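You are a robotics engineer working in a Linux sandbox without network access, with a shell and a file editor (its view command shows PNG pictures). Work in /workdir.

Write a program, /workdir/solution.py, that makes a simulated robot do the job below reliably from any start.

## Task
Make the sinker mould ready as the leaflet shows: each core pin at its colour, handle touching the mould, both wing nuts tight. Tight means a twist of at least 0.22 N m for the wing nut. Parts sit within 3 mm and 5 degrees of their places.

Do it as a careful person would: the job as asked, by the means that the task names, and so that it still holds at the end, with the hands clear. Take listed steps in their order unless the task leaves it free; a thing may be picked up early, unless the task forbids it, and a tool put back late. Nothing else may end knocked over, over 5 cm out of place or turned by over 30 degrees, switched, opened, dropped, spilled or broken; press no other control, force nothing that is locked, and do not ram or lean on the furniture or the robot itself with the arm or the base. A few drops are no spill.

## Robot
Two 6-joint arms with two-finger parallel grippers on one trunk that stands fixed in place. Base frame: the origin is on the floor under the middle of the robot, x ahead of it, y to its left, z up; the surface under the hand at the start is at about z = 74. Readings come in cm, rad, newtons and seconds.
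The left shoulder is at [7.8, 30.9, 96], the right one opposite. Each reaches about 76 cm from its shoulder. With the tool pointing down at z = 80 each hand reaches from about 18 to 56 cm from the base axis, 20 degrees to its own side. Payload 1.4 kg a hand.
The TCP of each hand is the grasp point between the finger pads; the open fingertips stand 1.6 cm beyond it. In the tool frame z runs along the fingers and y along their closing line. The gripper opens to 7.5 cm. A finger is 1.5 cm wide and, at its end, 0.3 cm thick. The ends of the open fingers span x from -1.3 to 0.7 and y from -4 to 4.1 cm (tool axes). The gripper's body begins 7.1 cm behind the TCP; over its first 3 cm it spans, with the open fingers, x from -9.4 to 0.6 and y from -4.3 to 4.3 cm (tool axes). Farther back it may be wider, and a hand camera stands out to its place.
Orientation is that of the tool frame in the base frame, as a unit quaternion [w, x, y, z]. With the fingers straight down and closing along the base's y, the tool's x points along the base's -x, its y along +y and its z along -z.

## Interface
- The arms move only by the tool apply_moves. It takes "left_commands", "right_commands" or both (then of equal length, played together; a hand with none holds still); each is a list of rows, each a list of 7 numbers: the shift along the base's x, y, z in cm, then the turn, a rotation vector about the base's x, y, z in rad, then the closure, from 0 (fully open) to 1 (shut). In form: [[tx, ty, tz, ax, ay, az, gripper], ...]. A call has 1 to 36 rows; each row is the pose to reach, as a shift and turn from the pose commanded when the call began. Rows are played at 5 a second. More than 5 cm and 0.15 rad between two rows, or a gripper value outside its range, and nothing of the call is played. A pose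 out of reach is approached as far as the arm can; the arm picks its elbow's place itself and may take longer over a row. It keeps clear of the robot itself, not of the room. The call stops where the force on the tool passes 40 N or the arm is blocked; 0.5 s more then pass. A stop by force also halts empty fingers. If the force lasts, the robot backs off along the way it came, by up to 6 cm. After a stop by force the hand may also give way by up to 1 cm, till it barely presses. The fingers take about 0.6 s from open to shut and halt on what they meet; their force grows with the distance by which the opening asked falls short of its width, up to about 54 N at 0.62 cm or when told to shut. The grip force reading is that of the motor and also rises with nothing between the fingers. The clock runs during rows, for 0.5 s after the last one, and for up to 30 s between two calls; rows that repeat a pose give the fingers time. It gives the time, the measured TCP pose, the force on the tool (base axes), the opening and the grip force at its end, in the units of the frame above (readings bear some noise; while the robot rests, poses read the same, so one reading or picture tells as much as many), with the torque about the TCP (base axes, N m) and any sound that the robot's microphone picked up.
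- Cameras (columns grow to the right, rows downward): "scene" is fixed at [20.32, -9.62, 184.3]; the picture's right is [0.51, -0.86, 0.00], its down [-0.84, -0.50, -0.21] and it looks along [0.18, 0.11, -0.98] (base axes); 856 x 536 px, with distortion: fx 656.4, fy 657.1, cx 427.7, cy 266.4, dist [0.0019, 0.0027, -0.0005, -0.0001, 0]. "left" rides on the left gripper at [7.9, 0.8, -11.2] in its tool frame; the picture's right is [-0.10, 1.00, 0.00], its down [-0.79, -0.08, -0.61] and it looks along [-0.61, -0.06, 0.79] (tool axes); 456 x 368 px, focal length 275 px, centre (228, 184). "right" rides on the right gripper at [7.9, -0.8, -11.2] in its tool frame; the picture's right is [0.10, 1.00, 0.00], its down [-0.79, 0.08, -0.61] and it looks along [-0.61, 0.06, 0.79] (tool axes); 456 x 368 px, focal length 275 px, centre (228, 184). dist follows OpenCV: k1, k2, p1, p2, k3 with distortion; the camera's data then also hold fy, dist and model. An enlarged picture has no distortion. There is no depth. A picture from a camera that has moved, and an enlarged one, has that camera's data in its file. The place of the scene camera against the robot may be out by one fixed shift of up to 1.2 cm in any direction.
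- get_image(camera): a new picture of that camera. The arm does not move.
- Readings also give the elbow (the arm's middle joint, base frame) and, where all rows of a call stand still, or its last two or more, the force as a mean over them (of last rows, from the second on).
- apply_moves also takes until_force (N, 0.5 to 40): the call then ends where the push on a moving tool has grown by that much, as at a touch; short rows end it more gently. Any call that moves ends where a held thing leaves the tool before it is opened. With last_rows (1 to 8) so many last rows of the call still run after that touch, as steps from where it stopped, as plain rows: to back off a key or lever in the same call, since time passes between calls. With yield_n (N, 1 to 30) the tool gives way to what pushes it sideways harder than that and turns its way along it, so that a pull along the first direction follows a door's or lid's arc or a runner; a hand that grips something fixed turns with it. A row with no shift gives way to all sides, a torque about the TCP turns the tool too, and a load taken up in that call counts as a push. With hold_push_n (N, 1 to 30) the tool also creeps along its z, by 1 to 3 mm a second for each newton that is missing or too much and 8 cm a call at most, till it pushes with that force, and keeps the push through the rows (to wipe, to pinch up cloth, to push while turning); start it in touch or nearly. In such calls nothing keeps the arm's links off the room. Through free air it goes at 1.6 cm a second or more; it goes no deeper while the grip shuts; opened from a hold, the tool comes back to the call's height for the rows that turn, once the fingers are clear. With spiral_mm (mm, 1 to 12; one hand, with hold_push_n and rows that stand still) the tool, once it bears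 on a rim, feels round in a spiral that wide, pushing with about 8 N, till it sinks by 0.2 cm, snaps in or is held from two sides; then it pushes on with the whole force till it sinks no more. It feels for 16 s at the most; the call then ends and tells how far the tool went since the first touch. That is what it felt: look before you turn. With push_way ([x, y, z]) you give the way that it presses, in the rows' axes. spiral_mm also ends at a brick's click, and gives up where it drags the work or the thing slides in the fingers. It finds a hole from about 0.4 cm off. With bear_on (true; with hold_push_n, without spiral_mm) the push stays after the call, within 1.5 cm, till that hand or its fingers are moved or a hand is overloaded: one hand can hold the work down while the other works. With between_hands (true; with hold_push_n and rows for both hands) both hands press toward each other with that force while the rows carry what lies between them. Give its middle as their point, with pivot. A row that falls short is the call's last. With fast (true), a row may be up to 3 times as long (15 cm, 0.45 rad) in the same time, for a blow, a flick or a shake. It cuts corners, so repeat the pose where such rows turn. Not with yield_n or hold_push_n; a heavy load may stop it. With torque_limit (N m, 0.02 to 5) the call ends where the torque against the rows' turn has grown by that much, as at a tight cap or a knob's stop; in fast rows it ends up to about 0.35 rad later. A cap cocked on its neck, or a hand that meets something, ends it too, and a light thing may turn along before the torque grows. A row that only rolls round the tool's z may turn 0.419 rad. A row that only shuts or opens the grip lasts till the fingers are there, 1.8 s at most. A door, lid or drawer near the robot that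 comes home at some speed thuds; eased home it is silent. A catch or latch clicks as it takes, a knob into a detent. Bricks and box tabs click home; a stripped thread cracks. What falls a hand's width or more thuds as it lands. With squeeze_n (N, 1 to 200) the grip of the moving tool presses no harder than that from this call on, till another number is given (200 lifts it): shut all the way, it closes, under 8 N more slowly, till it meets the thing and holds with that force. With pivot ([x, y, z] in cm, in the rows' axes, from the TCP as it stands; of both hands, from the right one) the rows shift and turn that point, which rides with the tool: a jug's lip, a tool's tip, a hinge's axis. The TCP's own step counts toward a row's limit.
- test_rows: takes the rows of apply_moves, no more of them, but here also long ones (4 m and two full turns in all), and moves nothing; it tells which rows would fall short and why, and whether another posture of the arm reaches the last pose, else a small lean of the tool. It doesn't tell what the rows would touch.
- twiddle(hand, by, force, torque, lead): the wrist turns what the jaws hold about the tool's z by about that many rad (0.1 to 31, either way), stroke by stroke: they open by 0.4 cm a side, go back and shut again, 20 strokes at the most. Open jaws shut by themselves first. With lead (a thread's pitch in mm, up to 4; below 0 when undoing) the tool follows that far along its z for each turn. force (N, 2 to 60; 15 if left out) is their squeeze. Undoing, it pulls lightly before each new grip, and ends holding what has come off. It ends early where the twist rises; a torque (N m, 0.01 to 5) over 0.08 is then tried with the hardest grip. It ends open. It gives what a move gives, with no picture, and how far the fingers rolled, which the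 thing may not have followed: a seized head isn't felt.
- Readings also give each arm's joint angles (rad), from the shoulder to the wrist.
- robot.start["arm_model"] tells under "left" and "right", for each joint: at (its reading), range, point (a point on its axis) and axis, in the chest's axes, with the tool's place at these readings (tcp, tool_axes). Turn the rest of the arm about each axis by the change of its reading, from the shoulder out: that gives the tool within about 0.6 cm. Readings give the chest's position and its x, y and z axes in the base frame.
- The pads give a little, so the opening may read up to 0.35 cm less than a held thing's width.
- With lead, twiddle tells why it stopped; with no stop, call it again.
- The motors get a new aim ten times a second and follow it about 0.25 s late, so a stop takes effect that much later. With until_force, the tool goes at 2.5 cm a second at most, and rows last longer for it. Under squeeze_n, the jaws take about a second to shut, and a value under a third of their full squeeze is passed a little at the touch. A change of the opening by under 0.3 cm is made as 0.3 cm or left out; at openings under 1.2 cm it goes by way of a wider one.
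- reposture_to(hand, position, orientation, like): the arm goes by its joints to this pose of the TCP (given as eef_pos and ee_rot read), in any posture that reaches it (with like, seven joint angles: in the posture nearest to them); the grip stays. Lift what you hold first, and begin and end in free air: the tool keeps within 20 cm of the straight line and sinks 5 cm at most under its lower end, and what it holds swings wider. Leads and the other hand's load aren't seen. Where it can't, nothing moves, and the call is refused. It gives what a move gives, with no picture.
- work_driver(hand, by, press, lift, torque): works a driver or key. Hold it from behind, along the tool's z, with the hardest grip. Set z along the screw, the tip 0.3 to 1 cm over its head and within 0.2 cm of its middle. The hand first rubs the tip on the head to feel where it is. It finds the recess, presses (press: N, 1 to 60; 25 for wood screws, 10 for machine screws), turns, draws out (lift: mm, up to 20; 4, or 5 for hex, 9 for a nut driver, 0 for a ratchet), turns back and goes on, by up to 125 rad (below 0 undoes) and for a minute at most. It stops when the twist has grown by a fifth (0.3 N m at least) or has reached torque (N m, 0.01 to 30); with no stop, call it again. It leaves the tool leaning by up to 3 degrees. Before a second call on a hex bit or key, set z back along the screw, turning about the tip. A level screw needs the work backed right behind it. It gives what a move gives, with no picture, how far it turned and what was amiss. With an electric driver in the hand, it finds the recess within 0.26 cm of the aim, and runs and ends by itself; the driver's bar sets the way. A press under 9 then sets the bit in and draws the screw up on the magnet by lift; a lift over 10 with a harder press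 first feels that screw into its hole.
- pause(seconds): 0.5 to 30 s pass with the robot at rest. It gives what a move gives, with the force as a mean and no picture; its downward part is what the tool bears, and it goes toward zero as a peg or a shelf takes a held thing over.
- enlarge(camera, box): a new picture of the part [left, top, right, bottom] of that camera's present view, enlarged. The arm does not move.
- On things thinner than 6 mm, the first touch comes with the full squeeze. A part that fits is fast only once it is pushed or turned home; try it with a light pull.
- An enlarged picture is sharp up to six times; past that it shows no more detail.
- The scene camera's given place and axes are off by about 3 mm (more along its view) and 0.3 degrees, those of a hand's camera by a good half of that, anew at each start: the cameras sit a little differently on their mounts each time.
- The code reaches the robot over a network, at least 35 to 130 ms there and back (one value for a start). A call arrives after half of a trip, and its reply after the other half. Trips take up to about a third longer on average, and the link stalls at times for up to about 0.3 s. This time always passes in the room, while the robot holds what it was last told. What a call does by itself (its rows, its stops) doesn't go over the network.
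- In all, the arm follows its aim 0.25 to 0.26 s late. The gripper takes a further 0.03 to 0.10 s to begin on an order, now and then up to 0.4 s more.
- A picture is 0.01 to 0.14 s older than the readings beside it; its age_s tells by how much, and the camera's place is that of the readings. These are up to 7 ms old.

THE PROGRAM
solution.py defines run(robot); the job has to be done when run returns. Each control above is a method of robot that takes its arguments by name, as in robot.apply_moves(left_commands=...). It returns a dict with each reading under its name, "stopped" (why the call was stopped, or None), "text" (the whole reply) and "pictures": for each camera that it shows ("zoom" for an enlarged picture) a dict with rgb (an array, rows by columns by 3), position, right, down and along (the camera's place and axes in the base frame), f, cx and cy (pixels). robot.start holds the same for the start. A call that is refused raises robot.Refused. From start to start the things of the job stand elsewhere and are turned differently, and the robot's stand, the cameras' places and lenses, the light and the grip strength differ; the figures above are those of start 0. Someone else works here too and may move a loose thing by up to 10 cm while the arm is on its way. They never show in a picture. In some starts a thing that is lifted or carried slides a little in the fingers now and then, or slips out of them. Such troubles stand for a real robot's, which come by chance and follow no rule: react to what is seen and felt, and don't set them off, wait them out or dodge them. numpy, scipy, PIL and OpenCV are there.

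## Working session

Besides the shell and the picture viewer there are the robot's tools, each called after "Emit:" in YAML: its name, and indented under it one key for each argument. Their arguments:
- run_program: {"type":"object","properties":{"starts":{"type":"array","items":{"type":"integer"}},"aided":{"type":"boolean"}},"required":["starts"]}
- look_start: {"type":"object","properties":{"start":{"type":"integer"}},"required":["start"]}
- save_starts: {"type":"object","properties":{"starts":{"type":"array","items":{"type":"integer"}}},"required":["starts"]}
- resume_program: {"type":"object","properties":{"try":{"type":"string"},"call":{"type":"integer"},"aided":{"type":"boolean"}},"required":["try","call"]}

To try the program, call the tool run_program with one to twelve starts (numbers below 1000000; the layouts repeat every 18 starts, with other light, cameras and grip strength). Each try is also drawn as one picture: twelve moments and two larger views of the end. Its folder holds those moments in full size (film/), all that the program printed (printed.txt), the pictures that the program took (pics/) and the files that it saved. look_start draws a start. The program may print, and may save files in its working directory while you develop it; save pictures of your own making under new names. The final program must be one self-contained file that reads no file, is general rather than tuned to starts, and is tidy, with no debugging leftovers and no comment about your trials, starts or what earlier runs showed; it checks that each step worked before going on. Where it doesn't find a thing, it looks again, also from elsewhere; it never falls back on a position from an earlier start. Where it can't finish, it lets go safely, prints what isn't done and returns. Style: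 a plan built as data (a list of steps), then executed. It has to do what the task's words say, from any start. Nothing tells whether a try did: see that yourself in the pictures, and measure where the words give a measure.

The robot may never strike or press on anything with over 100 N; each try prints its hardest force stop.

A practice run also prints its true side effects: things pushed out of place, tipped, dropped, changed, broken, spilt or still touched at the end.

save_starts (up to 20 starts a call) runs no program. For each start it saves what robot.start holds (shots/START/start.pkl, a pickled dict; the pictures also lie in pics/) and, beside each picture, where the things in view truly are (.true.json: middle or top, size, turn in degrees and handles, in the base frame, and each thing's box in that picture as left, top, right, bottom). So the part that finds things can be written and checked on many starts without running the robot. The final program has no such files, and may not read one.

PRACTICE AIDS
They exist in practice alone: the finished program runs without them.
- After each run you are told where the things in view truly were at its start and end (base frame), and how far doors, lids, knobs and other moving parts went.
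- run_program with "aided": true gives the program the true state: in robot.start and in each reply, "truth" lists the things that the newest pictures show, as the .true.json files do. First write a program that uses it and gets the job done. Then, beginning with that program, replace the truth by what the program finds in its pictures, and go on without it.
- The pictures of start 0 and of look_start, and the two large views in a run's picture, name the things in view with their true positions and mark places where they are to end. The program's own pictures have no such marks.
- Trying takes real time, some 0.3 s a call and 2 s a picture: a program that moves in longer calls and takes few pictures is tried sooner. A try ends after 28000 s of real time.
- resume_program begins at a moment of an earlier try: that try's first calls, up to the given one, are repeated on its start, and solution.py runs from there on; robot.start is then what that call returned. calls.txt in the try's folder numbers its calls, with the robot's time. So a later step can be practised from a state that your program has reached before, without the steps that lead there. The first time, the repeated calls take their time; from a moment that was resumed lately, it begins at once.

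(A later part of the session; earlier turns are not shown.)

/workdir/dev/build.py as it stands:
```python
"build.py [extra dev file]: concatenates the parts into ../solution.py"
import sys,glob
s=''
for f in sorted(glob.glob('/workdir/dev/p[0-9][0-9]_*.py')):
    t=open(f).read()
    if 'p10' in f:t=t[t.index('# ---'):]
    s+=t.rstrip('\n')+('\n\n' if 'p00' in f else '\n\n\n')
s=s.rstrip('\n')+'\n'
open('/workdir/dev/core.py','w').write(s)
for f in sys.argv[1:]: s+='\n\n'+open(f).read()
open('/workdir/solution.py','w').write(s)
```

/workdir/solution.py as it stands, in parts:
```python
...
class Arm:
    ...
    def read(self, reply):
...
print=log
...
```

```bash
cd /workdir/dev; python build.py; wc /workdir/solution.py; cat p00_head.py p10_geom.py p20_arm.py p40_shapes.py
```

```text
  2625  17681 132648 /workdir/solution.py
"""Makes the sinker mould ready as its leaflet shows: dowels, core pins, top, washers, wing nuts.

The hand cameras fit models of the things to their edges. The same fits correct the arms' joint readings, and
friction in the joints is met with short pulses. Lengths are in cm, angles in rad unless marked."""

import contextlib
import copy
import functools
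import itertools
import math
from collections import Counter, namedtuple

import cv2
import numpy as np
from scipy.spatial import ConvexHull
from scipy.spatial.transform import Rotation

import math

import cv2
import numpy as np

# ---------------------------------------------------------------- geometry

EX, EY, EZ = np.eye(3)
rad, deg = math.radians, math.degrees


def vec(*a):
    return np.array(a, float)


def norm(v):
    return float(np.linalg.norm(v))


def unit(v):
    v = np.asarray(v, float)
    return v / np.maximum(np.linalg.norm(v, axis=-1, keepdims=True), 1e-12)


def rot(v):
    """Rotation matrix of a rotation vector."""
    return cv2.Rodrigues(np.asarray(v, float))[0]


def rotvec(R):
    """Rotation vector of a rotation matrix."""
    w = vec(R[2, 1] - R[1, 2], R[0, 2] - R[2, 0], R[1, 0] - R[0, 1]) / 2
    s, c = norm(w), (np.trace(R[:3, :3]) - 1) / 2
    if c < -0.9:
        return cv2.Rodrigues(np.ascontiguousarray(R[:3, :3]))[0].ravel()
    return w * (math.atan2(s, c) / s if s > 1e-12 else 1.0)


def frame(p=(0, 0, 0), R=None):
    T = np.eye(4)
    T[:3, 3] = p
    if R is not None:
        T[:3, :3] = R[:3, :3]
    return T


def inv(T):
    return frame(-T[:3, :3].T @ T[:3, 3], T[:3, :3].T)


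def apply(T, P):
    return np.asarray(P, float) @ T[:3, :3].T + T[:3, 3]


def flat(x, y, z, yaw):
    return frame((x, y, z), rot(EZ * yaw))


def yaw_of(T):
    return math.atan2(T[1, 0], T[0, 0])


def tilt_of(T):
    return math.acos(np.clip(T[2, 2], -1, 1))


def wrap(a, period=2 * math.pi):
    return (a + period / 2) % period - period / 2


def shifted(T, by):
    return frame(T[:3, 3] + by, T)


def nudge(T, d):
    """T shifted by d[:3] and turned by d[3:] about its own origin, both in the outer frame's axes."""
    return frame(T[:3, 3] + d[:3], rot(d[3:]) @ T[:3, :3])


def gap(A, B):
    """The nudge that takes B to A."""
    return np.r_[A[:3, 3] - B[:3, 3], rotvec(A[:3, :3] @ B[:3, :3].T)]


def turn_between(a, b):
    """Smallest rotation that takes direction a to direction b."""
    w = np.cross(a, b)
    return rot(unit(w) * math.atan2(norm(w), float(np.dot(a, b))))
# ---------------------------------------------------------------- arm kinematics

DOWN = np.diag([-1.0, 1.0, -1.0])
SIDE = {'left': 1, 'right': -1}
UPPER, FORE, WRIST, TOOL = 26.4, vec(24.5, 0, 6), 7.4, vec(4.4, 0, 16.63)


def shoulder(hand):
    return vec(6, 30 * SIDE[hand], 96)


def forward(hand, q):
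    """Tool frame and the six joint axes (point, direction) for joint angles q."""
    p, R, axes = shoulder(hand), np.eye(3), []
    links = ((vec(0, 0, 0), EZ), (vec(2, 0, 0), EY), (UPPER * EZ, EY), (FORE, EY), (-WRIST * EZ, EX), (vec(0, 0, 0), -EZ))
    for angle, (link, axis) in zip(q, links):
        p = p + R @ link
        axes.append((p, R @ axis))
        R = R @ rot(axis * angle)
    R = R @ DOWN
    return frame(p + R @ TOOL, R), axes


def inverse(hand, T):
    """Joint angles for a tool frame, and the stretch of the arm in cm (51.6 when straight)."""
    W = T[:3, 3] - T[:3, :3] @ TOOL - shoulder(hand)
    swing = math.atan2(W[1], W[0])
    Q = rot(-EZ * swing) @ T[:3, :3]
    pitch, side = math.atan2(Q[0, 2], -Q[2, 2]), math.asin(np.clip(Q[1, 2], -1, 1))
    r, h = math.hypot(W[0], W[1]) - 2 - WRIST * math.sin(pitch), W[2] + WRIST * math.cos(pitch)
    span, fore = math.hypot(r, h), norm(FORE)
    up = math.atan2(h, r) + math.acos(np.clip((UPPER ** 2 + span ** 2 - fore ** 2) / (2 * UPPER * span), -1, 1))
    rise = math.atan2(h - UPPER * math.sin(up), r - UPPER * math.cos(up)) - math.atan2(FORE[2], FORE[0])
    Q = (rot(-EY * pitch) @ rot(EX * side) @ DOWN).T @ Q
    q2 = math.pi / 2 - up
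    return vec(swing, q2, -rise - q2, rise - pitch, side, math.atan2(Q[1, 0], Q[0, 0])), span


def jacobian(hand, q):
    T, axes = forward(hand, q)
    return np.array([np.r_[np.cross(a, T[:3, 3] - p), a] for p, a in axes]).T


def gravity(hand, q, payload):
    """Rough torques of the arm's weight on the joints, in N m."""
    T, axes = forward(hand, q)
    p = [point for point, _ in axes]
    masses = (((p[1] + p[2]) / 2, 1.2, 1), ((p[2] + p[3]) / 2, 1.0, 2), ((p[3] + p[4]) / 2, 0.45, 3), (p[4], 0.35, 4),
              (apply(T, (-4.4, 0, -10)), 0.75, 5), (T[:3, 3], payload, 5))
    moments = [sum(m * (at - point) for at, m, link in masses if link >= j) for j, point in enumerate(p)]
    return np.array([0.0981 * (m[0] * a[1] - m[1] * a[0]) for m, (_, a) in zip(moments, axes)])


def posed(hand, x, y, z, heading=0.0, lean=0.0, roll=0.0):
    """A tool frame from a place (y counts to the hand's own side) and three angles in degrees."""
    s = SIDE[hand]
    return frame((x, s * y, z), rot(EZ * rad(s * heading)) @ rot(-EY * rad(lean)) @ rot(EZ * rad(s * roll)) @ DOWN)
# ---------------------------------------------------------------- the things (cm)
# Boards and mould: x along the length to the robot's right, y away from the robot, z up.

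TABLE, BOARD, BLOCK = 74.0, 1.2, 3.0
GROOVES = (np.arange(6) - 2.5) * 3.0
HOLES = {side: vec(-9.8 * s, 1.6, 0) for side, s in SIDE.items()}
STUDS = {side: vec(-11.4 * s, -0.6, 0) for side, s in SIDE.items()}
STUD_TOP, TOP_THICK, WASHER_THICK = 3.3, 1.4, 0.4
SHAFTS = {'red': 0.115, 'yellow': 0.16, 'blue': 0.21}
ORANGE = vec(0.7, -0.2, -0.7, 0, 0)
SHEET = rot(EX * rad(58)) @ EY


def label_place(i):
    return vec(GROOVES[i], -6.8, -2.18)


def make_mould():
    """The origin is the middle of the block's upper face."""
    solids = [box((-12.8, 12.8), (-2.8, 2.8), (-2.2, 0)), box((-14, 14), (-7.8, 3.4), (-BLOCK, -2.2)),
              box((-8.97, 8.97), (-5.19, -4.21), (-2.2, -0.83))]
    marks = line((-13.7, -7.75, -2.33), (13.7, -7.75, -2.33), [EZ], weight=0.3)
    marks += line((-12.7, -2.8, -2.18), (12.7, -2.8, -2.18), [-EY], weight=0.3)
    for y in (-5.19, -4.21):
        marks += line((-8.9, y, -0.83), (8.9, y, -0.83), [EZ], weight=0.3, step=0.45)
    for side, s in (('left', -1), ('right', 1)):
        solids.append(turned([(0, 0.4), (STUD_TOP - 0.2, 0.4), (STUD_TOP, 0.29)], STUDS[side], n=16))
        marks += line((12.8 * s, -2.8, 0), (12.8 * s, 2.8, 0), [EZ, s * EX], -s * EX, BRIGHT, step=0.2)
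        marks += line((12.8 * s, -2.8, -0.1), (12.8 * s, -2.8, -2.1), [-EY, s * EX])
        marks += line((14 * s, -7.4, -2.33), (14 * s, 2.9, -2.33), [EZ], weight=0.3)
        marks += ring(HOLES[side], 0.516, DARK, n=24) + ring(STUDS[side] + STUD_TOP * EZ, 0.29, weight=0.5, n=16)
        for a, b in zip([-12.8, *(GROOVES + 0.5)], [*(GROOVES - 0.5), 12.8]):
            marks += line((a, 2.8 * s, 0), (b, 2.8 * s, 0), [EZ, s * EY], -s * EY, BRIGHT, step=0.25)
        for i in range(6):
            at = label_place(i)
            marks += line(at + (1.28 * s, -0.5, 0), at + (1.28 * s, 0.5, 0), [EZ], -s * EX, COLOUR, step=0.2)
            marks += line(at + (-1, 0.745 * s, 0), at + (1, 0.745 * s, 0), [EZ], -s * EY, COLOUR, step=0.25)
    return Shape(solids, marks)


def make_top():
    """The origin is the middle of the lower face."""
    h, marks = TOP_THICK, line((-12.8, -2.8, 0), (12.8, -2.8, 0), [-EY], weight=0.5)
    for side, s in (('left', -1), ('right', 1)):
        marks += line((12.8 * s, -2.8, h), (12.8 * s, 2.8, h), [EZ, s * EX], step=0.2)
        marks += line((12.8 * s, -2.8, 0), (12.8 * s, 2.8, 0), [s * EX], weight=0.5)
        marks += line((-12.8, 2.8 * s, h), (12.8, 2.8 * s, h), [EZ, s * EY])
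        marks += line((12.8 * s, -2.8, 0.1), (12.8 * s, -2.8, h - 0.1), [-EY, s * EX], step=0.2)
        marks += ring(HOLES[side] + h * EZ, 0.537) + ring(STUDS[side] + h * EZ, 0.467)
        marks += line((9 * s, -2.8, 0.68), (9 * s, -2.8, 1.1), [-EY], -s * EX, ORANGE, step=0.1)
        marks += line((-8.8, -2.8, 0.89 + 0.31 * s), (8.8, -2.8, 0.89 + 0.31 * s), [-EY], -s * EZ, ORANGE)
    for x in GROOVES:
        marks += ring(vec(x, 0, h), 0.67, weight=0.5)
    return Shape([box((-12.8, 12.8), (-2.8, 2.8), (0, h))], marks)


def make_board(x, y, free):
    """A board whose edges show up to y = free."""
    marks = []
    for s in (-1, 1):
        marks += line((x * s, -y, 1.12), (x * s, free, 1.12), [EZ], -s * EX, BRIGHT, step=0.3)
        if s * y <= free:
            marks += line((-x, y * s, 1.12), (x, y * s, 1.12), [EZ], -s * EY, BRIGHT, step=0.4)
    return [box((-x, x), (-y, y), (0, BOARD))], marks


SLOTS = [frame(((i - 2.5) * 3.6, -2.9, 2.85), turn_between(EZ, EY)) for i in range(6)]
HOLDERS = [vec(x, 7.2, BOARD) for x in (-4, 4)]
WASHER_PEGS = [vec(x, -4.5, 2.1) for x in (-10, -5)]
TOP_REST = frame((0, 4.5, 2.2))


def make_pin_board():
    solids, marks = make_board(12, 9.5, 9.5)
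    for y0, y1, z, slot in ((0.9, 1.5, 3.0, 0.3), (-5.72, -5.12, 2.5, 0.85)):
        for i in range(7):
            a, b = max(-10.8, (i - 3.5) * 3.6 + slot), min(10.8, (i - 2.5) * 3.6 - slot)
            solids.append(box((a, b), (y0, y1), (BOARD, z)))
            marks += line((a, y0, z), (b, y0, z), [EZ], weight=0.5) + line((a, y1, z), (b, y1, z), [EZ], weight=0.5)
    for at in HOLDERS:
        solids.append(turned([(0, 1.1), (0.78, 1.1)], at, n=16))
        marks += ring(at + 0.78 * EZ, 1.09, weight=0.5) + ring(at + 0.78 * EZ, 0.555)
    return Shape(solids, marks)


def make_clamp_board(free):
    solids, marks = make_board(13.5, 8.5, free)
    solids += [turned([(BOARD, 0.35), (top, 0.35)], vec(x, -4.5, 0), n=8) for x, top in ((-10, 2.4), (-5, 2.4), (2, 1.95), (9.5, 1.95))]
    solids += [box((x - 0.5, x + 0.5), (1.0, 8.0), (BOARD, 2.2)) for x in (-6, 6)]
    return Shape(solids, marks)


def make_leaflet():
    """The origin is the middle of the lower edge of the sheet, which leans back."""
    face, marks = unit(np.cross(EX, SHEET)), line((-21, 0, 0.1), (21, 0, 0.1), [-EY, EZ], SHEET, BRIGHT, step=0.6)
    for s in (-1, 1):
        marks += line(21 * s * EX, 21 * s * EX + 20 * SHEET, [face], -s * EX, BRIGHT, step=0.6)
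    return Shape([Solid([x * EX + corner for x in (-21, 21) for corner in (0 * EY, 19 * EY, 29.7 * SHEET)])], marks)


def make_pin(r):
    """The origin is the handle's shoulder, and z runs along the shaft."""
    return Shape([turned([(-3.1, 0.47), (-2.8, 0.72), (-0.2, 0.72), (0, 0.52)], look=COLOUR, n=24),
                  turned([(0, r), (6.0, r), (6.3, 0.7 * r)], look=GREY, n=12)])


def make_nut():
    """The origin is the middle of the lower face, and x runs along the wings."""
    wing = [(0.7, 0.25), (1.14, 0.25), (1.96, 1.04), (2.06, 1.27), (1.95, 1.72), (1.76, 1.9), (1.53, 1.88), (0.7, 1.1)]
    hub = turned([(0, 0.8), (0.04, 0.83), (1.04, 0.83), (1.08, 0.8)], look=BRASS)
    wings = [Solid([(s * x, y, z) for x, z in wing for y in (-0.16, 0.16)], BRASS) for s in (-1, 1)]
    return Shape([hub] + wings, ring(1.08 * EZ, 0.43, n=24) + ring(0 * EZ, 0.46, n=24, normal=-EZ))


FINGER = np.array([(1.6, -0.62, 0.275), (-1.14, -2.65, 0.75), (-5.5, -4.7, 2.5), (-7.1, -5.6, 2.6)])  # z, back edge, thickness
FINGER_FRONT = 0.61


@functools.lru_cache(64)
def make_gripper(width):
    """Fingers and body in the tool frame."""
    solids = [box((-9.4, 0.6), (-6.5, 6.5), (-13, -6.4))]
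    for s in (-1, 1):
        cuts = [[(x, s * (width / 2 + y), z) for x in (back, FINGER_FRONT) for y in (0, thick)] for z, back, thick in FINGER]
        solids += [Solid(cuts[0] + cuts[1], DARK), Solid(cuts[1] + cuts[2], DARK), Solid(cuts[2] + cuts[3])]
    return Shape(solids)


@functools.lru_cache(64)
def gripper_skin(width):
    """Points all over the hand, its camera and wrist, each with the extra room that it wants."""
    points = []
    for z in np.r_[np.arange(1.6, -1.2, -0.25), np.arange(-1.5, -7, -0.6)]:
        back, thick = (np.interp(-z, -FINGER[:, 0], FINGER[:, i]) for i in (1, 2))
        for x in np.linspace(back, FINGER_FRONT, int((FINGER_FRONT - back) / (0.25 if z > -1.2 else 0.6)) + 2):
            points += [(x, s * (width / 2 + y), z, 0) for s in (-1, 1) for y in (0, thick)]
    for x in np.linspace(-2.65, -9.4, 12):  # The brackets that carry the fingers.
        z = np.interp(x, (-9.4, -4.8, -2.65), (-4.9, -3.2, -1.14))
        points += [(x, s * (width / 2 + y), z, 0.1) for s in (-1, 1) for y in (0, np.interp(-z, -FINGER[:, 0], FINGER[:, 2]))]
    for xs, ys, zs in (((-9.4, 0.6), (-5.5, 5.5), (-10, -7.1)), ((6.6, 9.2), (-2, 2), (-12.7, -9.9)), ((-9, 0), (-4, 4), (-26, -14))):
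        points += [(x, y, z, 0.5) for x in np.linspace(*xs, 6) for y in np.linspace(*ys, 6) for z in zs]
    return np.array(points)


MOULD, TOP, PIN_BOARD, NUT, LEAFLET = make_mould(), make_top(), make_pin_board(), make_nut(), make_leaflet()
CLAMP_BOARD, BARE_BOARD = make_clamp_board(3), make_clamp_board(8.5)  # With the top on it, and without.
LABELS, STRIPE = Shape([box((-9, 9), (-7.6, -6), (-2.2, -2.18))]), Shape([box((-9, 9), (-2.82, -2.8), (0.55, 1.25))])
CLOSED_MOULD = Shape(MOULD.solids + TOP.solids, np.vstack([MOULD.marks, TOP.marks]))
PINS = {colour: make_pin(r) for colour, r in SHAFTS.items()}
DOWEL = Shape([turned([(-1.4, 0.41), (-1.17, 0.5), (1.17, 0.5), (1.4, 0.41)], look=BRASS)],
              ring(1.4 * EZ, 0.41, weight=0.7) + ring(-1.4 * EZ, 0.41, weight=0.7, normal=-EZ))
WASHER = Shape([turned([(-0.2, 1.04), (-0.14, 1.1), (0.14, 1.1), (0.2, 1.04)])],
               [row for s in (-1, 1) for r, z, n in ((0.44, 0.2, 28), (1.07, 0.17, 64)) for row in ring(s * z * EZ, r, n=n, normal=s * EZ)])
```

```bash
cd /workdir/dev; cat p50_cell.py p92_nuts.py
```

```text
# ---------------------------------------------------------------- arms and their calibration

LOWEST = np.radians([-100, -60, -70, -130, -80, -114])
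HIGHEST = np.radians([100, 100, 80, -8, 80, 114])
SPARE = rad(3.5)
STIFFNESS = vec(80, 80, 80, 10, 10, 10)
FRICTION = np.radians([0.9, 1.75, 1.0, 0.72, 0.85, 0.68])
PULSE_GAIN = vec(1.0, 0.9, 0.65, 0.62, 0.65, 0.61)
PULSE_SCATTER = np.radians([0.08, 0.15, 0.2, 0.12, 0.07, 0.08])
BACKLASH = np.radians([0.15, 0.04, 0, 0.08, 0.15, 0.18])
SAG = np.radians([0, 0.07, 0.2, 0.4, 0, 0])
WANDER = rad(0.06)
JAWS, HEAVY = 7.5, 0.2


class Trouble(Exception):
    """A step did not come off."""


class Stopped(Trouble):
    """The robot ended a move early."""


class Belief:
    """A Kalman filter over the errors of both arms and the places of the fixtures."""

    def __init__(self):
        self.x, self.P = np.zeros(0), np.zeros((0, 0))

    def add(self, values, sigma):
        n = len(self.x)
        self.x, self.P = np.r_[self.x, values], np.pad(self.P, (0, len(values)))
        self.P[n:, n:] = np.diag(np.square(sigma))
        return slice(n, len(self.x))

    def fade(self, part, keep, sigma):
        self.x[part] *= keep
        self.P[part] *= keep
        self.P[:, part] *= keep
        self.loosen(part, sigma * math.sqrt(1 - keep ** 2))

    def loosen(self, part, sigma):
        self.P[part, part] += np.eye(part.stop - part.start) * np.square(sigma)

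    def update(self, model, fitted):
        """model() gives where a thing should appear and how that moves with the state; fitted is where it did."""
        soften = np.linalg.inv(np.eye(6) + fitted.information @ spread_of(0.012, 0.04))
        H, pull, before = soften @ fitted.information, soften @ fitted.pull, self.x.copy()
        for _ in range(3):
            T, A = model()
            gain = self.P @ A.T @ np.linalg.inv(np.eye(6) + H @ A @ self.P @ A.T)
            self.x = before + gain @ (H @ (gap(fitted.T, T) + A @ (self.x - before)) + pull)
        P = self.P - gain @ H @ A @ self.P
        self.P = (P + P.T) / 2


def carried(offset):
    """Takes the nudge of a frame to that of a frame fixed to it at this offset."""
    A = np.eye(6)
    A[:3, 3:] = np.cross(np.eye(3), offset).T
    return A


def turned_by(R):
    return np.kron(np.eye(2), R[:3, :3])


class Arm:
    def __init__(self, robot, belief, hand):
        self.robot, self.belief, self.hand = robot, belief, hand
        self.offset = belief.add(np.zeros(6), np.full(6, rad(2.2)))
        self.sag = belief.add(SAG, 0.4 * SAG + 1e-6)
        self.local = belief.add(np.zeros(6), np.full(6, WANDER))
        self.mount = belief.add(np.zeros(6), [0.18] * 3 + [rad(0.3)] * 3)
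        self.closure, self.payload, self.slack = 0.0, 0.0, np.zeros(6)
        self.threshold, self.drag = np.array([FRICTION, FRICTION]), 0.7 * np.array([FRICTION, FRICTION])
        self.q = self.aim = None
        self.failed = []  # Tool frames at which a grasp did not come off.
        self.read(robot.start)
        picture = robot.start['pictures'][hand]
        U, _, V = np.linalg.svd(np.array([picture['right'], picture['down'], picture['along']]).T)
        self.lens = inv(forward(hand, self.q)[0]) @ frame(picture['position'], U @ V)

    # What the readings say.

    def read(self, reply):
        hand, s = self.hand, SIDE[self.hand]
        j, (w, x, y, z) = reply[hand + '_joint angles'], reply[hand + '_ee_rot']
        q = vec(-s * j[0], j[1], j[3] - math.pi / 2, j[4] - math.pi / 2, s * (j[5] - math.pi / 2), -s * j[6])
        T = frame(reply[hand + '_eef_pos'], Rotation.from_quat([x, y, z, w]).as_matrix())
        J, weight = jacobian(hand, q), 1 / np.repeat([0.005, 0.0008], 3) ** 2
        q = q + np.linalg.solve(J.T @ (J * weight[:, None]) + np.eye(6) / 0.0004 ** 2, J.T @ (weight * gap(T, forward(hand, q)[0])))
        if self.q is not None:
            step = q - self.q
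            self.slack = np.clip(self.slack - step, -BACKLASH, BACKLASH)
            self.belief.fade(self.local, math.exp(-math.sqrt(norm(step) / 0.2)), WANDER)
            self.belief.loosen(self.offset, rad(0.02) * math.sqrt(norm(step)))
        self.q, self.width, self.load = q, reply[hand + '_gripper_width'], gravity(hand, q, self.payload)
        self.force, self.torque, self.reply = vec(*reply[hand + '_force']), vec(*reply[hand + '_wrist_torque']), reply
        return reply

    def error(self, load=None):
        x = self.belief.x
        return x[self.offset] + x[self.sag] * (self.load if load is None else load) + x[self.local]

    def tool(self):
        """Where the tool truly is."""
        return forward(self.hand, self.q + self.error() + self.slack)[0]

    def joints_for(self, T):
        """The joint readings at which the tool truly is at T."""
        q = inverse(self.hand, T)[0]
        return q - self.error(gravity(self.hand, q, self.payload))

    def eye(self):
        """The camera in the tool frame."""
        return nudge(self.lens, self.belief.x[self.mount])

    def camera(self):
        return self.tool() @ self.eye()

    def camera_slope(self):
        """The camera's frame, and its nudge for a change of the belief."""
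        tool, A = self.tool(), np.zeros((6, len(self.belief.x)))
        camera = tool @ self.eye()
        J = carried(camera[:3, 3] - tool[:3, 3]) @ jacobian(self.hand, self.q + self.error())
        A[:, self.offset], A[:, self.sag], A[:, self.local], A[:, self.mount] = J, J * self.load, J, turned_by(tool)
        return camera, A

    # Pictures.

    def picture(self):
        self.wide = View(self.robot.get_image(camera=self.hand)['pictures'][self.hand], self.camera())
        return self.wide

    def zoom(self, at, size):
        """An enlarged picture that spans size cm round a point."""
        view = self.wide.moved(self.camera())
        half = view.size * np.clip(size * view.f / norm(at - view.camera[:3, 3]) / view.size[1], 1 / 6, 0.8) / 2
        middle = np.clip(view.project(at), half, view.size - half)
        reply = self.robot.enlarge(camera=self.hand, box=[int(round(v)) for v in (*(middle - half), *(middle + half))])
        return View(reply['pictures']['zoom'], self.camera())

    def gripper(self):
        return make_gripper(round(self.width, 2)), self.tool()

    def check_mount(self, view):
        """Corrects the camera's place on the hand from where the fingers show."""
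        shape, eye = self.gripper()[0], self.eye()
        view = view.moved(eye)

        def model():
            A = np.zeros((6, len(self.belief.x)))
            A[:, self.mount] = -carried(-eye[:3, 3])
            return eye @ inv(self.eye()), A

        A = model()[1]
        fitted = fit([view], shape, np.eye(4), A @ self.belief.P @ A.T + spread_of(0.02, 0.05), start=slide(view, shape, np.eye(4), 8)[0])
        if fitted.quality > 0.6:
            self.belief.update(model, fitted._replace(information=fitted.information / 4, pull=fitted.pull / 4))

    # Motion.

    def offset_for(self, force, torque=(0, 0, 0), q=None):
        """How far the joints are aimed past their places for the tool to exert a force (N) and a torque (N m)."""
        return jacobian(self.hand, self.q if q is None else q).T @ np.r_[np.asarray(force) / 100, torque] / STIFFNESS

    def holding(self, q):
        """The aim that leaves the joints at rest at q."""
        return q + self.offset_for(EZ * 9.81 * self.payload, q=q) if self.payload else q

    def order(self, control, **arguments):
        try:
            return self.read(control(**arguments))
        except self.robot.Refused as refusal:
            raise Trouble('the robot refused a move: %s' % refusal) from None

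    def resync(self):
        """Sets the robot's commanded pose, which can't be read, to a known one. The hand must be in free air."""
        aim = np.clip(self.holding(self.q), LOWEST, HIGHEST)
        T = forward(self.hand, aim)[0]
        x, y, z, w = Rotation.from_matrix(T[:3, :3]).as_quat()
        self.order(self.robot.reposture_to, hand=self.hand, position=T[:3, 3].tolist(), orientation=[w, x, y, z])
        self.aim = aim

    def aim_here(self):
        """Takes the strain off the joints."""
        self.play([self.holding(self.q)])

    def spaced(self, path, shift, turn):
        """The joint angles that follow the path's first, with more put between where a step is longer than so."""
        steps = []
        for a, b in zip(path, path[1:]):
            way = gap(forward(self.hand, b)[0], forward(self.hand, a)[0])
            n = int(max(norm(way[:3]) / shift, norm(way[3:]) / turn, abs(b - a).max() / turn)) + 1
            steps += [a + (b - a) * (i + 1) / n for i in range(n)]
        return steps

    def play(self, aims, **options):
        """Plays joint aims as rows. After a stop the commanded pose is taken to be where the arm is."""
        aims = np.clip(aims, LOWEST - SPARE, HIGHEST + SPARE)
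        aims = self.spaced([self.aim, *aims], *((4.5, 0.14) if options else (14, 0.42)))
        for first in range(0, len(aims), 36):
            origin, part = forward(self.hand, self.aim)[0], aims[first:first + 36]
            rows = [[*gap(forward(self.hand, aim)[0], origin).tolist(), float(self.closure)] for aim in part]
            reply = self.order(self.robot.apply_moves, **{self.hand + '_commands': rows}, fast=not options, **options)
            self.aim = self.q if reply['stopped'] else part[-1]
            if reply['stopped']:
                raise Stopped(reply['stopped'])
            if 'out of reach' in reply['text']:
                self.resync()
                raise Stopped('the %s arm fell short of its pose' % self.hand)

    def follow(self, path, free=True, **options):
        """Goes through joint angles, leading each joint by its friction, which it learns while it is free."""
        aims, last = [], self.q
        for q in path:
            pace = np.clip((q - last) / rad(0.25), -1, 1)
            way = (pace > 0).astype(int)
            aims.append(self.holding(q) + pace * self.drag[way, range(6)])
            last = q
        self.play(aims + [aims[-1]] * 2 + [self.holding(last)], **options)
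        if free:
            self.drag[way, range(6)] += 0.3 * pace * np.clip(last - self.q, -rad(0.6), rad(0.6))
            self.drag = np.clip(self.drag, 0, 1.5 * FRICTION)

    def line_to(self, T, pace=1.2, free=True):
        """A straight move of the tool."""
        start = self.tool()
        way = gap(T, start)
        n = int(max(norm(way[:3]) / pace, norm(way[3:]) / (0.05 * pace))) + 1
        self.follow([self.joints_for(nudge(start, way * (i + 1) / n)) for i in range(n)], free)

    def swing_to(self, *frames):
        """A move by the joints through these tool frames, slower with a heavy thing."""
        pace = 0.5 if self.payload > HEAVY else 1.0
        path = [self.q] + self.spaced([self.q] + [self.joints_for(T) for T in frames], 3.5 * pace, 0.13 * pace)
        self.follow(path[1:-1] + [0.3 * path[-2] + 0.7 * path[-1], path[-1]])

    def pulse(self, step):
        """Makes the joints slip by small steps, and learns how much of a push that takes."""
        before, moving, way = self.q, abs(step) > 1e-6, (step > 0).astype(int)
        push = np.sign(step) * (self.threshold[way, range(6)] + np.minimum(abs(step) / PULSE_GAIN, abs(step) + rad(0.8)))
        self.play([self.holding(before) + push * moving] * 2 + [self.holding(before + step)])
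        short = np.clip((step - (self.q - before)) * np.sign(step), -rad(0.4), rad(0.4))
        self.threshold[way, range(6)] += 0.35 * short * moving
        self.threshold = np.clip(self.threshold, 0.45 * FRICTION, 1.6 * FRICTION)

    def descent(self, point):
        """The way a point of the tool goes when the shoulder alone lowers the arm."""
        tool, axes = forward(self.hand, self.q + self.error())
        return unit(np.cross(axes[1][1], apply(tool, point) - axes[1][0]))

    def settle(self, T, point=(0, 0, 0), across=0.1, along=0.2, turn=1.5, way=EZ, tries=8):
        """Pulses till a point of the tool is where T puts it, within tolerances across and along a way (cm) and in
        its turn (degrees). Tells how many pulses that took."""
        scale = np.diag(1 / np.r_[across, across, along, np.ones(3) * np.radians(turn)])
        scale[:3, :3] = scale[:3, :3] @ turn_between(way, EZ * np.sign(way[2]))
        for attempt in range(tries + 1):
            tool = self.tool()
            miss = scale @ np.r_[apply(T, point) - apply(tool, point), gap(T, tool)[3:]]
            if max(norm(miss[:2]), abs(miss[2:]).max()) < 1 or attempt == tries:
                return attempt
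            J = scale @ carried(tool[:3, :3] @ vec(*point)) @ jacobian(self.hand, self.q + self.error())
            size, options = (J ** 2).sum(0), []
            for use in itertools.product((0, 1), repeat=6):
                K = J * use
                step = np.linalg.solve(K.T @ K + np.diag(0.002 * size + 100), K.T @ miss)
                scatter = size @ (use * (PULSE_SCATTER + 0.1 * abs(step)) ** 2)
                options.append((norm(miss - K @ step) ** 2 + scatter + 1e3 * (not any(use)), step))
            step = min(options, key=lambda option: option[0])[1]
            self.pulse(step + (np.sign(step) * BACKLASH + self.slack) * (abs(step) > 1e-6))

    def feel(self, force, sweep=0.0):
        """Bears down lightly (N), while the wrist wiggles round by up to sweep degrees."""
        base, push = self.holding(self.q), self.offset_for(-EZ * force)
        aims = [base + push * t + vec(0, self.drag[1, 1], 0, 0, 0, 0) for t in (0.3, 0.6, 1, 1)]
        for k in range(30 if sweep else 0):
            way = vec(0, 0, 0, math.cos(k * math.pi / 3), math.sin(k * math.pi / 3), 0)
            swing = way * rad(sweep) * min(1, k / 12) + np.clip(3 * way, -1, 1) * self.drag.mean(0)
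            aims.append(aims[3] + swing * min(1, (30 - k) / 14))
        self.play(aims + [aims[3]] * 2)

    def haul(self, way):
        """A level move against an unknown load, with a force that grows for as long as the tool lags."""
        start, ahead, force, gone = self.tool(), unit(way), 0.0, 0.0
        for _ in range(int(norm(way)) + 12):
            if gone > norm(way) - 0.4 or force > 28:
                break
            goal = min(gone + 1.2, norm(way))
            q = self.joints_for(shifted(start, goal * ahead))
            aim = q + self.offset_for(force * ahead, q=q) + np.clip((q - self.q) / rad(0.25), -1, 1) * self.drag.mean(0)
            self.play([self.aim + (aim - self.aim) * t for t in (0.35, 0.7, 1, 1)])
            gone = ahead @ gap(self.tool(), start)[:3]
            force += 3 * (goal - gone)
        self.play([(self.aim + self.q) / 2, self.q])

    def push(self, force, torque=(0, 0, 0)):
        """Builds up a force (N) and a torque (N m) with the tool."""
        base, push = self.holding(self.q), self.offset_for(force, torque)
        base = base + np.sign(push) * self.drag.mean(0) * (abs(push) > rad(0.1))
        self.play([base + push * t for t in (0.2, 0.4, 0.6, 0.8, 1, 1, 1)])

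    def rock(self, sway):
        """Adds a force (N) to and fro to that which the tool exerts, to ease what friction holds."""
        base = self.aim
        self.play([base + self.offset_for(sway * way) for way in (0.5, 1, 1, -1, -1) + (1, 1, -1, -1) * 4] + [base] * 2)

    def grip(self, width):
        self.closure = float(np.clip(1 - width / JAWS, 0, 1))
        self.play([self.aim] * 3)
# ---------------------------------------------------------------- screwing the wing nuts

NOTCH, PITCH = rad(6), 0.125
TWIST = 0.45


def nut_grip(at, heading, lean, tips):
    """The tool frame that holds an upright nut by its hub or across the tips of its wings."""
    return tool_for(at + (1.27 if tips else 0.7) * EZ, rot(EZ * heading)[:, 1], lean, 0.6 if tips else 0.42)


Stroke = namedtuple('Stroke', 'notches quarters lean')


class Wrench:
    """The strokes that an arm can make round a stud. A stroke begins with the hand so many quarter turns from the wings."""

    def __init__(self, arm, at, things):
        self.arm, self.sweeps = arm, {}
        for lean in np.radians([0, 8, 15, 22, 28, 34, 40, 46]):
            grips = [nut_grip(at, k * NOTCH, lean, False) for k in range(60)]
            free = [strain(arm, T) < 3 + 4 * lean and clearance(T, 2.0, things) > 0.05 for T in grips]
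            self.sweeps[lean] = [next(n for n in range(61) if n == 60 or not free[k - n]) - 1 for k in range(60)]

    def best(self, wings, enough=30):
        """The stroke from a heading of the wings that goes far enough, with an easy lean and by the hub if it can."""
        k = round(wings / NOTCH)
        strokes = [Stroke(sweeps[(k + 15 * quarters) % 60], quarters, lean) for lean, sweeps in self.sweeps.items() for quarters in range(4)]
        return max(strokes, key=lambda s: min(s.notches, enough) - 4 * abs(s.lean - rad(15)) - 2 * (s.quarters % 2))

    def worth(self):
        """The least number of notches to a stroke."""
        return min(self.best(k * NOTCH).notches for k in range(30))


class Fitter(Hands):
    """Screws nuts down."""

    def read_nut(self, arm, nut):
        """Measures the height and the heading of a nut on its stud. Tells whether it is there."""
        view, others = self.close_up(arm, nut)
        spread = spread_of((0.02, 0.02, 0.12), (0.7, 0.7, 8)) + self.mould.doubt(arm, nut.middle())
        seen = sight(view, others, NUT, nut.T, spread, 0.3)
        if seen.quality < 0.8:
            tries = [sight(view, others, NUT, nut.T @ spin, spread + spread_of((0, 0, 0.25), 0), 0.4) for spin in SPINS[:12]]
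            seen = max(tries, key=lambda s: s.quality * s.count)
        if seen.quality < 0.55:
            return False
        nut.put(self.mould, flat(*nut.T[:2, 3], (seen.T[2, 3] + nut.T[2, 3]) / 2, yaw_of(seen.T)), seen.spread)
        return True

    def take_hold(self, wrench, nut, enough):
        """Grips the nut, and gives the angle through which it can be turned from there."""
        arm, lift = wrench.arm, 0.0
        for _ in range(6):
            wings = yaw_of(nut.T)
            stroke = wrench.best(wings, enough)
            tips = stroke.quarters % 2
            width, heading = TIPS if tips else HUB, wings + stroke.quarters * math.pi / 2
            arm.closure = 1 - (width + 2.7) / JAWS
            self.travel(arm, shifted(nut_grip(nut.T[:3, 3], heading, stroke.lean, tips), 2.2 * EZ))
            self.look(arm, (nut.middle(), 9))
            if not self.read_nut(arm, nut):
                raise Trouble('the nut is not on its stud')
            if abs(wrap(yaw_of(nut.T) - wings, math.pi)) > rad(6 if tips else 22):
                continue
            target = nut_grip(nut.T[:3, 3] + lift * EZ, heading, stroke.lean, tips)
            arm.line_to(shifted(target, 0.1 * EZ), 0.6)
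            arm.settle(target, (0, 0, 1), 0.16, 0.14, 3)
            arm.grip(0)
            if -0.4 < arm.width - width < 0.2:
                return stroke.notches * NOTCH
            lift += 0.15 if arm.width > width else -0.15
            self.let_go(arm, width + 2.7)
        raise Trouble('the nut could not be gripped')

    def turn_nut(self, arm, nut, angle, pace):
        """Turns the gripped nut on by an angle. Tells whether the twist rose to its limit before that."""
        start, axis, n = arm.tool(), frame(nut.T[:3, 3]), int(angle / pace) + 1
        turns = [flat(0, 0, -PITCH * a / (2 * math.pi), -a) for a in np.linspace(0, angle, n + 1)[1:]]
        try:
            arm.follow([arm.joints_for(axis @ turn @ inv(axis) @ start) for turn in turns], free=False, torque_limit=TWIST)
            limited = False
        except Stopped as stop:
            if 'torque' not in str(stop):
                raise
            limited = True
        done = max(0.0, angle + wrap(yaw_of(start @ inv(arm.tool())) - angle) - limited * rad(25))
        nut.put(self.mould, nut.T @ flat(0, 0, -PITCH * done / (2 * math.pi), -done), nut.spread)
        return limited

    def screw_down(self, nut, seat):
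        """Turns a nut that is on its stud, stroke by stroke, till it is on its seat and twice stands up to the full twist."""
        wrench = max((Wrench(arm, seat[:3, 3], self.obstacles(nut)) for arm in self.arms.values()), key=Wrench.worth)
        if wrench.worth() < 4:
            raise Trouble('neither arm can reach round the nut')
        arm, limited, total = wrench.arm, 0, 0.0
        while total < 2 * math.pi * 1.5 / PITCH:
            angle = self.take_hold(wrench, nut, 12 if limited else 30)
            height, wings = nut.T[2, 3] - seat[2, 3], yaw_of(nut.T)
            limited = limited + 1 if self.turn_nut(arm, nut, angle, 0.12 if height > 0.1 else 0.07) else 0
            self.let_go(arm, arm.width + 2.8)
            total += max(angle, 1.0)
            if limited > 1:
                self.look(arm, (nut.middle(), 9))
                if self.read_nut(arm, nut) and abs(wrap(wings - yaw_of(nut.T), math.pi)) < rad(12):
                    if height > 0.25:
                        raise Trouble('the nut is stuck above its seat')
                    return
        raise Trouble('the nut does not get tight')
```

```bash
cd /workdir/dev; cat p60_find.py; cat build.py
```

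```text
# ---------------------------------------------------------------- finding things

TABLE_COLOUR, WOOD, STEEL, SLATE, PAPER = (110, 75, 55), (195, 160, 105), (150, 150, 150), (55, 62, 68), (220, 215, 200)
TINTS = {'red': unit((2, -1, -1)), 'yellow': unit((5, 2, -7)), 'blue': unit((-5, -1, 6))}


def patch(x, y, z, colour, step=1.6):
    xs, ys = (np.linspace(a, b, max(1, round((b - a) / step))) for a, b in (x, y))
    return [(a, b, z, *colour) for a in xs for b in ys]


def surround(x, y, z):
    """Table top round a rectangle."""
    return sum((patch(a, b, z, TABLE_COLOUR) for a, b in ((x, (y[0], y[0])), (x, (y[1], y[1])), ((x[0], x[0]), y), ((x[1], x[1]), y))), [])


def rim(x, y, z, colour):
    return [(*p[:3], *colour) for p in surround(x, y, z)]


SKETCHES = {
    'mould': patch((-11.5, 11.5), (-1.8, 1.8), 0, STEEL) + patch((-13, 13), (-5, -5), -2, SLATE) + surround((-15.5, 15.5), (-9.5, 6.5), -3)
    + patch((-13, -10), (-7, -6), -2.2, SLATE, 0.7) + patch((10, 13), (-7, -6), -2.2, SLATE, 0.7),
    'pin board': rim((-11, 11), (-8.5, 8.5), BOARD, WOOD) + patch((-9, 9), (4.5, 5), BOARD, WOOD) + surround((-13.3, 13.3), (-11, 11.5), 0),
    'clamp board': patch((-12.5, 12.5), (-7.5, -1), BOARD, WOOD, 2.2) + patch((-11.8, 11.8), (2.7, 6.3), 3.6, STEEL)
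    + surround((-15, 15), (-10, 12), 0),
    'bare board': rim((-12.5, 12.5), (-7.5, 7.5), BOARD, WOOD) + patch((-9, 9), (-2, 0), BOARD, WOOD) + surround((-15, 15), (-10, 10.5), 0),
    'leaflet': [(x, *(up * SHEET)[1:], *(PAPER if abs(x) < 21 and up > 0 else TABLE_COLOUR))
                for up in (-1.5, 1.5, 4) for x in (*range(-20, 21, 4), -22.5, 22.5, -24, 24)],
    'top': patch((-11.8, 11.8), (-1.8, 1.8), TOP_THICK, STEEL) + surround((-14.5, 14.5), (-4.8, 4.8), TOP_THICK)}


def tone(rgb):
    """Brightness and two hues, on scales that the light does not change."""
    r, g, b = np.moveaxis(np.log(np.asarray(rgb, np.float32) + 12), -1, 0)
    return np.stack([0.5 * g, b - r, g - r], -1)


def sketch_search(view, hidden, sketch, z, allowed, swing=40):
    """The score and the likeliest place of a large thing, by a sketch of its colours.

    allowed(x, y) tells where it may be, and it is turned from square by up to swing degrees."""
    sketch, step = np.array(sketch, float), 0.8
    want, layers, margin = tone(sketch[:, 3:]), {}, int(np.hypot(*sketch.T[:2]).max() / step) + 2
    xs, ys = (np.arange(a - margin * step, b + margin * step, step) for a, b in ((19, 88), (-65, 65)))
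    want -= want.mean(0)
    for level in np.unique(sketch[:, 2]):
        u = view.project(np.stack(np.broadcast_arrays(xs[:, None], ys, z + level), -1))
        shown = view.inside(u) * (cv2.remap(hidden, u.astype(np.float32), None, cv2.INTER_NEAREST) == 0)
        seen = tone(cv2.blur(view.sample(u)[..., :3], (2, 2))) * shown[..., None]
        layers[level] = np.dstack([seen, (seen ** 2).sum(-1), shown]).astype(np.float32)
    found, room = [], allowed(xs[margin:-margin, None], ys[margin:-margin])
    for yaw in np.radians(np.arange(-swing, swing + 1, 4) - 90):
        cells = np.round(apply(flat(0, 0, 0, yaw), sketch[:, :3])[:, :2] / step).astype(int) + margin
        total = both = 0
        for (i, j), level, colour in zip(cells, sketch[:, 2], want):
            part = layers[level][i:len(xs) - 2 * margin + i, j:len(ys) - 2 * margin + j]
            total, both = total + part, both + np.dstack([part[..., :3] @ colour, part[..., 4:] * colour])
        n = np.maximum(total[..., 4], 1)
        together = both[..., 0] - (total[..., :3] * both[..., 1:]).sum(-1) / n
        score = (2 * together - 0.6 * (total[..., 3] - (total[..., :3] ** 2).sum(-1) / n)) / (want ** 2).sum()
        i, j = np.unravel_index(np.where(room, score, -9).argmax(), score.shape)
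        found.append((float(score[i, j]), flat(xs[i + margin], ys[j + margin], z, yaw)))
    return max(found, key=lambda f: f[0])


def silhouette(view, shape, T, scale=1.0):
    """A mask of where the shape shows."""
    mask = np.zeros((view.size[::-1] * scale).astype(int), np.uint8)
    for solid in shape.solids:
        X = apply(inv(view.camera) @ T, solid.points)
        u = np.clip(view.centre + view.f * X[:, :2] / np.maximum(X[:, 2:], 0.3), -1e4, 1e4)
        cv2.fillConvexPoly(mask, cv2.convexHull(np.int32((u * scale - 0.5) * 8)), 1, cv2.LINE_8, 3)
    return mask


class Fixture:
    """Something that stands flat on the table, and whose place is part of the belief."""

    def __init__(self, belief, name, shape, z):
        self.belief, self.name, self.shape, self.sketch, self.z = belief, name, shape, SKETCHES[name], z
        self.found = self.closed = False
        self.place = belief.add(np.zeros(3), [20, 20, 0.5])

    @property
    def T(self):
        x, y, yaw = self.belief.x[self.place]
        return flat(x, y, self.z, yaw)

    def forget(self, T, sigma=vec(10, 10, 0.3)):
        """Starts afresh from a rough place."""
        self.belief.fade(self.place, 0, sigma)
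        self.belief.x[self.place] = T[0, 3], T[1, 3], yaw_of(T)

    def appearance(self, arm, assumed):
        """Where it should appear to the arm's camera, if that is drawn at an assumed frame; and its slope."""
        camera, A = arm.camera_slope()
        T, shift = self.T, assumed @ inv(camera)
        A = -carried(T[:3, 3] - camera[:3, 3]) @ A
        A[[0, 1, 5], range(self.place.start, self.place.stop)] = 1
        return shift @ T, turned_by(shift) @ A

    def doubt(self, arm, point):
        """How unsure the camera's pose against this fixture is, as the spread of a thing at a point."""
        T, A = self.appearance(arm, arm.camera())
        A = carried(point - T[:3, 3]) @ A
        return A @ self.belief.P @ A.T + spread_of(0.04, 0.2)

    def measure(self, arm, views, others):
        """The best fit in pictures that the arm took from where it is, or None. The search widens while the fit is poor."""
        camera = arm.camera()
        views = [view.moved(camera) for view in views]
        T, A = self.appearance(arm, camera)
        spread = A @ self.belief.P @ A.T + spread_of(0.03, 0.1)
        shape, others = (CLOSED_MOULD, [other for other in others if other[0] is not TOP]) if self.closed else (self.shape, others)
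        E = edges(views[0], shape, T, others)
        if len(E) < 40:
            return None

        def search(reach, turn, spread):
            start = slide(views[0], shape, T @ flat(0, 0, 0, rad(turn)), reach, others, max(1.0, reach / 16))[0]
            start = fit(views[:1], shape, T, spread, others, (8, 6, 4, 3), start).T
            return fit(views, shape, T, spread, others, (4, 3, 2), start)

        J = motion(views[0], T, E)
        doubt = math.sqrt(((J @ spread) * J).sum(1).mean())
        best = fit(views, shape, T, spread, others, (4, 3, 2)) if doubt < 2 else None
        if best is None or best.quality < 0.7:
            second = search(np.clip(3 * doubt, 8, 24), 0, spread + spread_of(0.1, 0.2))
            best = second if best is None or second.quality > best.quality + 0.03 else best
        if (doubt > 4 or best.quality < 0.65) and len(E) > 120:
            wide = [search(reach, turn, spread + spread_of(2, 3)) for reach in (24, 64) for turn in (0, 5, -5)]
            best = max([best] + [f for f in wide if f.quality > 0.85], key=lambda f: f.count * f.quality)
        return best if best.quality > (0.8 if doubt > 4 else 0.55) else None

    def accept(self, arm, fitted):
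        """Takes a fit into the belief, which gives way if the fit is far from all that it held likely."""
        camera = arm.camera()
        T, A = self.appearance(arm, camera)
        miss, spread = gap(fitted.T, T), A @ self.belief.P @ A.T + spread_of(0.12, 0.4)
        if miss @ np.linalg.solve(np.eye(6) + fitted.information @ spread, fitted.information @ miss) > 30:
            self.belief.loosen(arm.offset, rad(1.5))
            self.belief.loosen(self.place, vec(norm(miss[:3]), norm(miss[:3]), norm(miss[3:])))
        self.belief.update(lambda: self.appearance(arm, camera), fitted)
        self.found = True


def spots(view, hidden, look):
    """Small patches of a look, as (strength, pixel)."""
    feature = np.clip(view.feature(look) + 60, 0, 255)
    feature = cv2.GaussianBlur(feature, (0, 0), 1.2) - np.maximum(cv2.medianBlur(feature.astype(np.uint8), 31), 60)
    peaks = np.argwhere((feature >= cv2.dilate(feature, np.ones((13, 13)))) & (feature > 24) & (hidden == 0))
    return [(float(feature[i, j]), vec(j + 0.5, i + 0.5)) for i, j in peaks]


def rings(view, hidden):
    """Grey rings of a washer's size, as (strength, pixel)."""
    found, step, margin = [], 0.18, 8
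    for z in (TABLE + 1.2, TABLE + 4.2):
        pixels = view.project(np.stack(np.broadcast_arrays(np.arange(20, 82, step)[:, None], np.arange(-70, 70, step), z), -1))
        shown = view.inside(pixels) & (cv2.remap(hidden, pixels.astype(np.float32), None, cv2.INTER_NEAREST) == 0)
        colours = tone(view.sample(pixels)[..., :3])
        slopes, score = np.gradient(colours, axis=(0, 1)), 0
        for angle in np.arange(16) * math.pi / 8:
            c, s = math.cos(angle), math.sin(angle)
            across, along = (np.linalg.norm(slopes[0] * a + slopes[1] * b, axis=-1) for a, b in ((c, s), (-s, c)))
            edge = np.clip((across - along) / 0.03, -0.5, 1) * shown
            for r, layer in ((1.08, edge), (0.44, 0.5 * edge), (0.76, np.clip(2 * colours[..., 1] + 0.4, -1, 0))):
                score = score + np.roll(layer, (-round(c * r / step), -round(s * r / step)), (0, 1)) / 16
        peaks = np.argwhere((score >= cv2.dilate(score, np.ones((2 * margin, 2 * margin)))) & (score > 0.7))
        found += [(float(score[i, j]) ** 6, pixels[i, j]) for i, j in peaks]
    return found


def stripes(view, hidden, z):
    """Frames in which the top may lie at about a height, going by the orange streaks that show."""
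    feature = np.clip(view.feature(ORANGE) + 60, 0, 255).astype(np.uint8)
    streaks = (feature > cv2.medianBlur(feature, 25) + 18.0) & (hidden == 0)
    count, labels, stats, _ = cv2.connectedComponentsWithStats(streaks.astype(np.uint8))
    found = []
    for label in (i for i in range(1, count) if norm(stats[i, 2:4]) > 40):
        P = view.on_level(np.argwhere(labels == label)[:, ::-1] + 0.5, z + 0.9)[:, :2]
        _, spans, (along, _) = np.linalg.svd(P - P.mean(0), full_matrices=False)
        along = along * np.sign(np.cross(np.r_[along, 0], np.r_[P.mean(0) - view.camera[:2, 3], 0])[2])
        ends = np.sort((P - P.mean(0)) @ along)[[0, -1]]
        if 7 < ends[1] - ends[0] < 24 and spans[0] > 8 * spans[1]:
            start = flat(*P.mean(0), z, math.atan2(along[1], along[0]))
            found += [start @ frame((x, 2.8, 0)) for x in {round(x) for x in (ends[0] + 9, ends[1] - 9)}]
    return found


def match(view, hidden, shape, look, poses, reach):
    """(score, pose) for each pose, shifted across the view by up to reach cm to where the shape suits best."""
    eye = view.camera[:3, 3]
    depth = float((poses[0][:3, 3] - eye) @ view.camera[:3, 2])
    if look is ANY:
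        return [slide(view, shape, T, reach * view.f / depth, step=2.0)[::-1] for T in poses]
    scale = min(1.0, 9 * depth / view.f)
    pad = int(9 * reach)
    feature = view.feature(look)
    feature = cv2.resize((feature - np.median(feature)) * (hidden == 0), tuple((view.size * scale).astype(int)), interpolation=cv2.INTER_AREA)
    feature = np.pad(np.clip(feature, 0, 0.6 * feature.max()), pad)
    ranked = []
    for T in poses:
        mask = silhouette(view, shape, T, scale)
        if mask.any():
            x, y, w, h = cv2.boundingRect(cv2.dilate(mask, np.ones((9, 9))))
            window = feature[y:y + h + 2 * pad, x:x + w + 2 * pad]
            covered = cv2.matchTemplate(window, mask[y:y + h, x:x + w].astype(np.float32), cv2.TM_CCORR)
            _, score, _, (i, j) = cv2.minMaxLoc(covered)
            shift = view.camera[:3, :2] @ vec(i - pad, j - pad) * depth / view.f / scale
            ranked.append((score / math.sqrt(mask.sum()), frame(T[:3, 3] + shift, T)))
    return sorted(ranked, key=lambda r: -r[0])


def paint_at(view, points, least=0.2):
    """The colour at these points, whatever black or white is mixed in; None if it is less than so strong."""
    pixels = view.project(points)
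    shown = view.inside(pixels)
    colour = shown @ view.sample(pixels[None])[0, :, :3]
    name = max(TINTS, key=lambda name: TINTS[name] @ colour)
    return name if shown.mean() > 0.35 and TINTS[name] @ colour > least * colour.mean() else None
"build.py [extra dev file]: concatenates the parts into ../solution.py"
import sys,glob
s=''
for f in sorted(glob.glob('/workdir/dev/p[0-9][0-9]_*.py')):
    t=open(f).read()
    if 'p10' in f:t=t[t.index('# ---'):]
    s+=t.rstrip('\n')+('\n\n' if 'p00' in f else '\n\n\n')
s=s.rstrip('\n')+'\n'
open('/workdir/dev/core.py','w').write(s)
for f in sys.argv[1:]: s+='\n\n'+open(f).read()
open('/workdir/solution.py','w').write(s)
```

```bash
cd /workdir/dev; python build.py; cp ../solution.py good_063.py; python - <<'E'
import ast,re,collections
s=open('/workdir/solution.py').read();t=ast.parse(s)
names=collections.Counter(re.findall(r'\b[A-Za-z_]\w*\b',s))
for n in ast.walk(t):
    if isinstance(n,(ast.FunctionDef,ast.ClassDef)) and names[n.name]<2:print('unused def',n.name)
    if isinstance(n,ast.Name) and isinstance(n.ctx,ast.Store) and names[n.id]<2:print('unused name',n.id)
print(max(len(l) for l in s.split('\n')),[w for w in('truth','open(','pickle','log(','trial','debug') if w in s])
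E
grep -n "log(" ../solution.py
```

```text
148 ['log(']
926:    r, g, b = np.moveaxis(np.log(np.asarray(rgb, np.float32) + 12), -1, 0)
```

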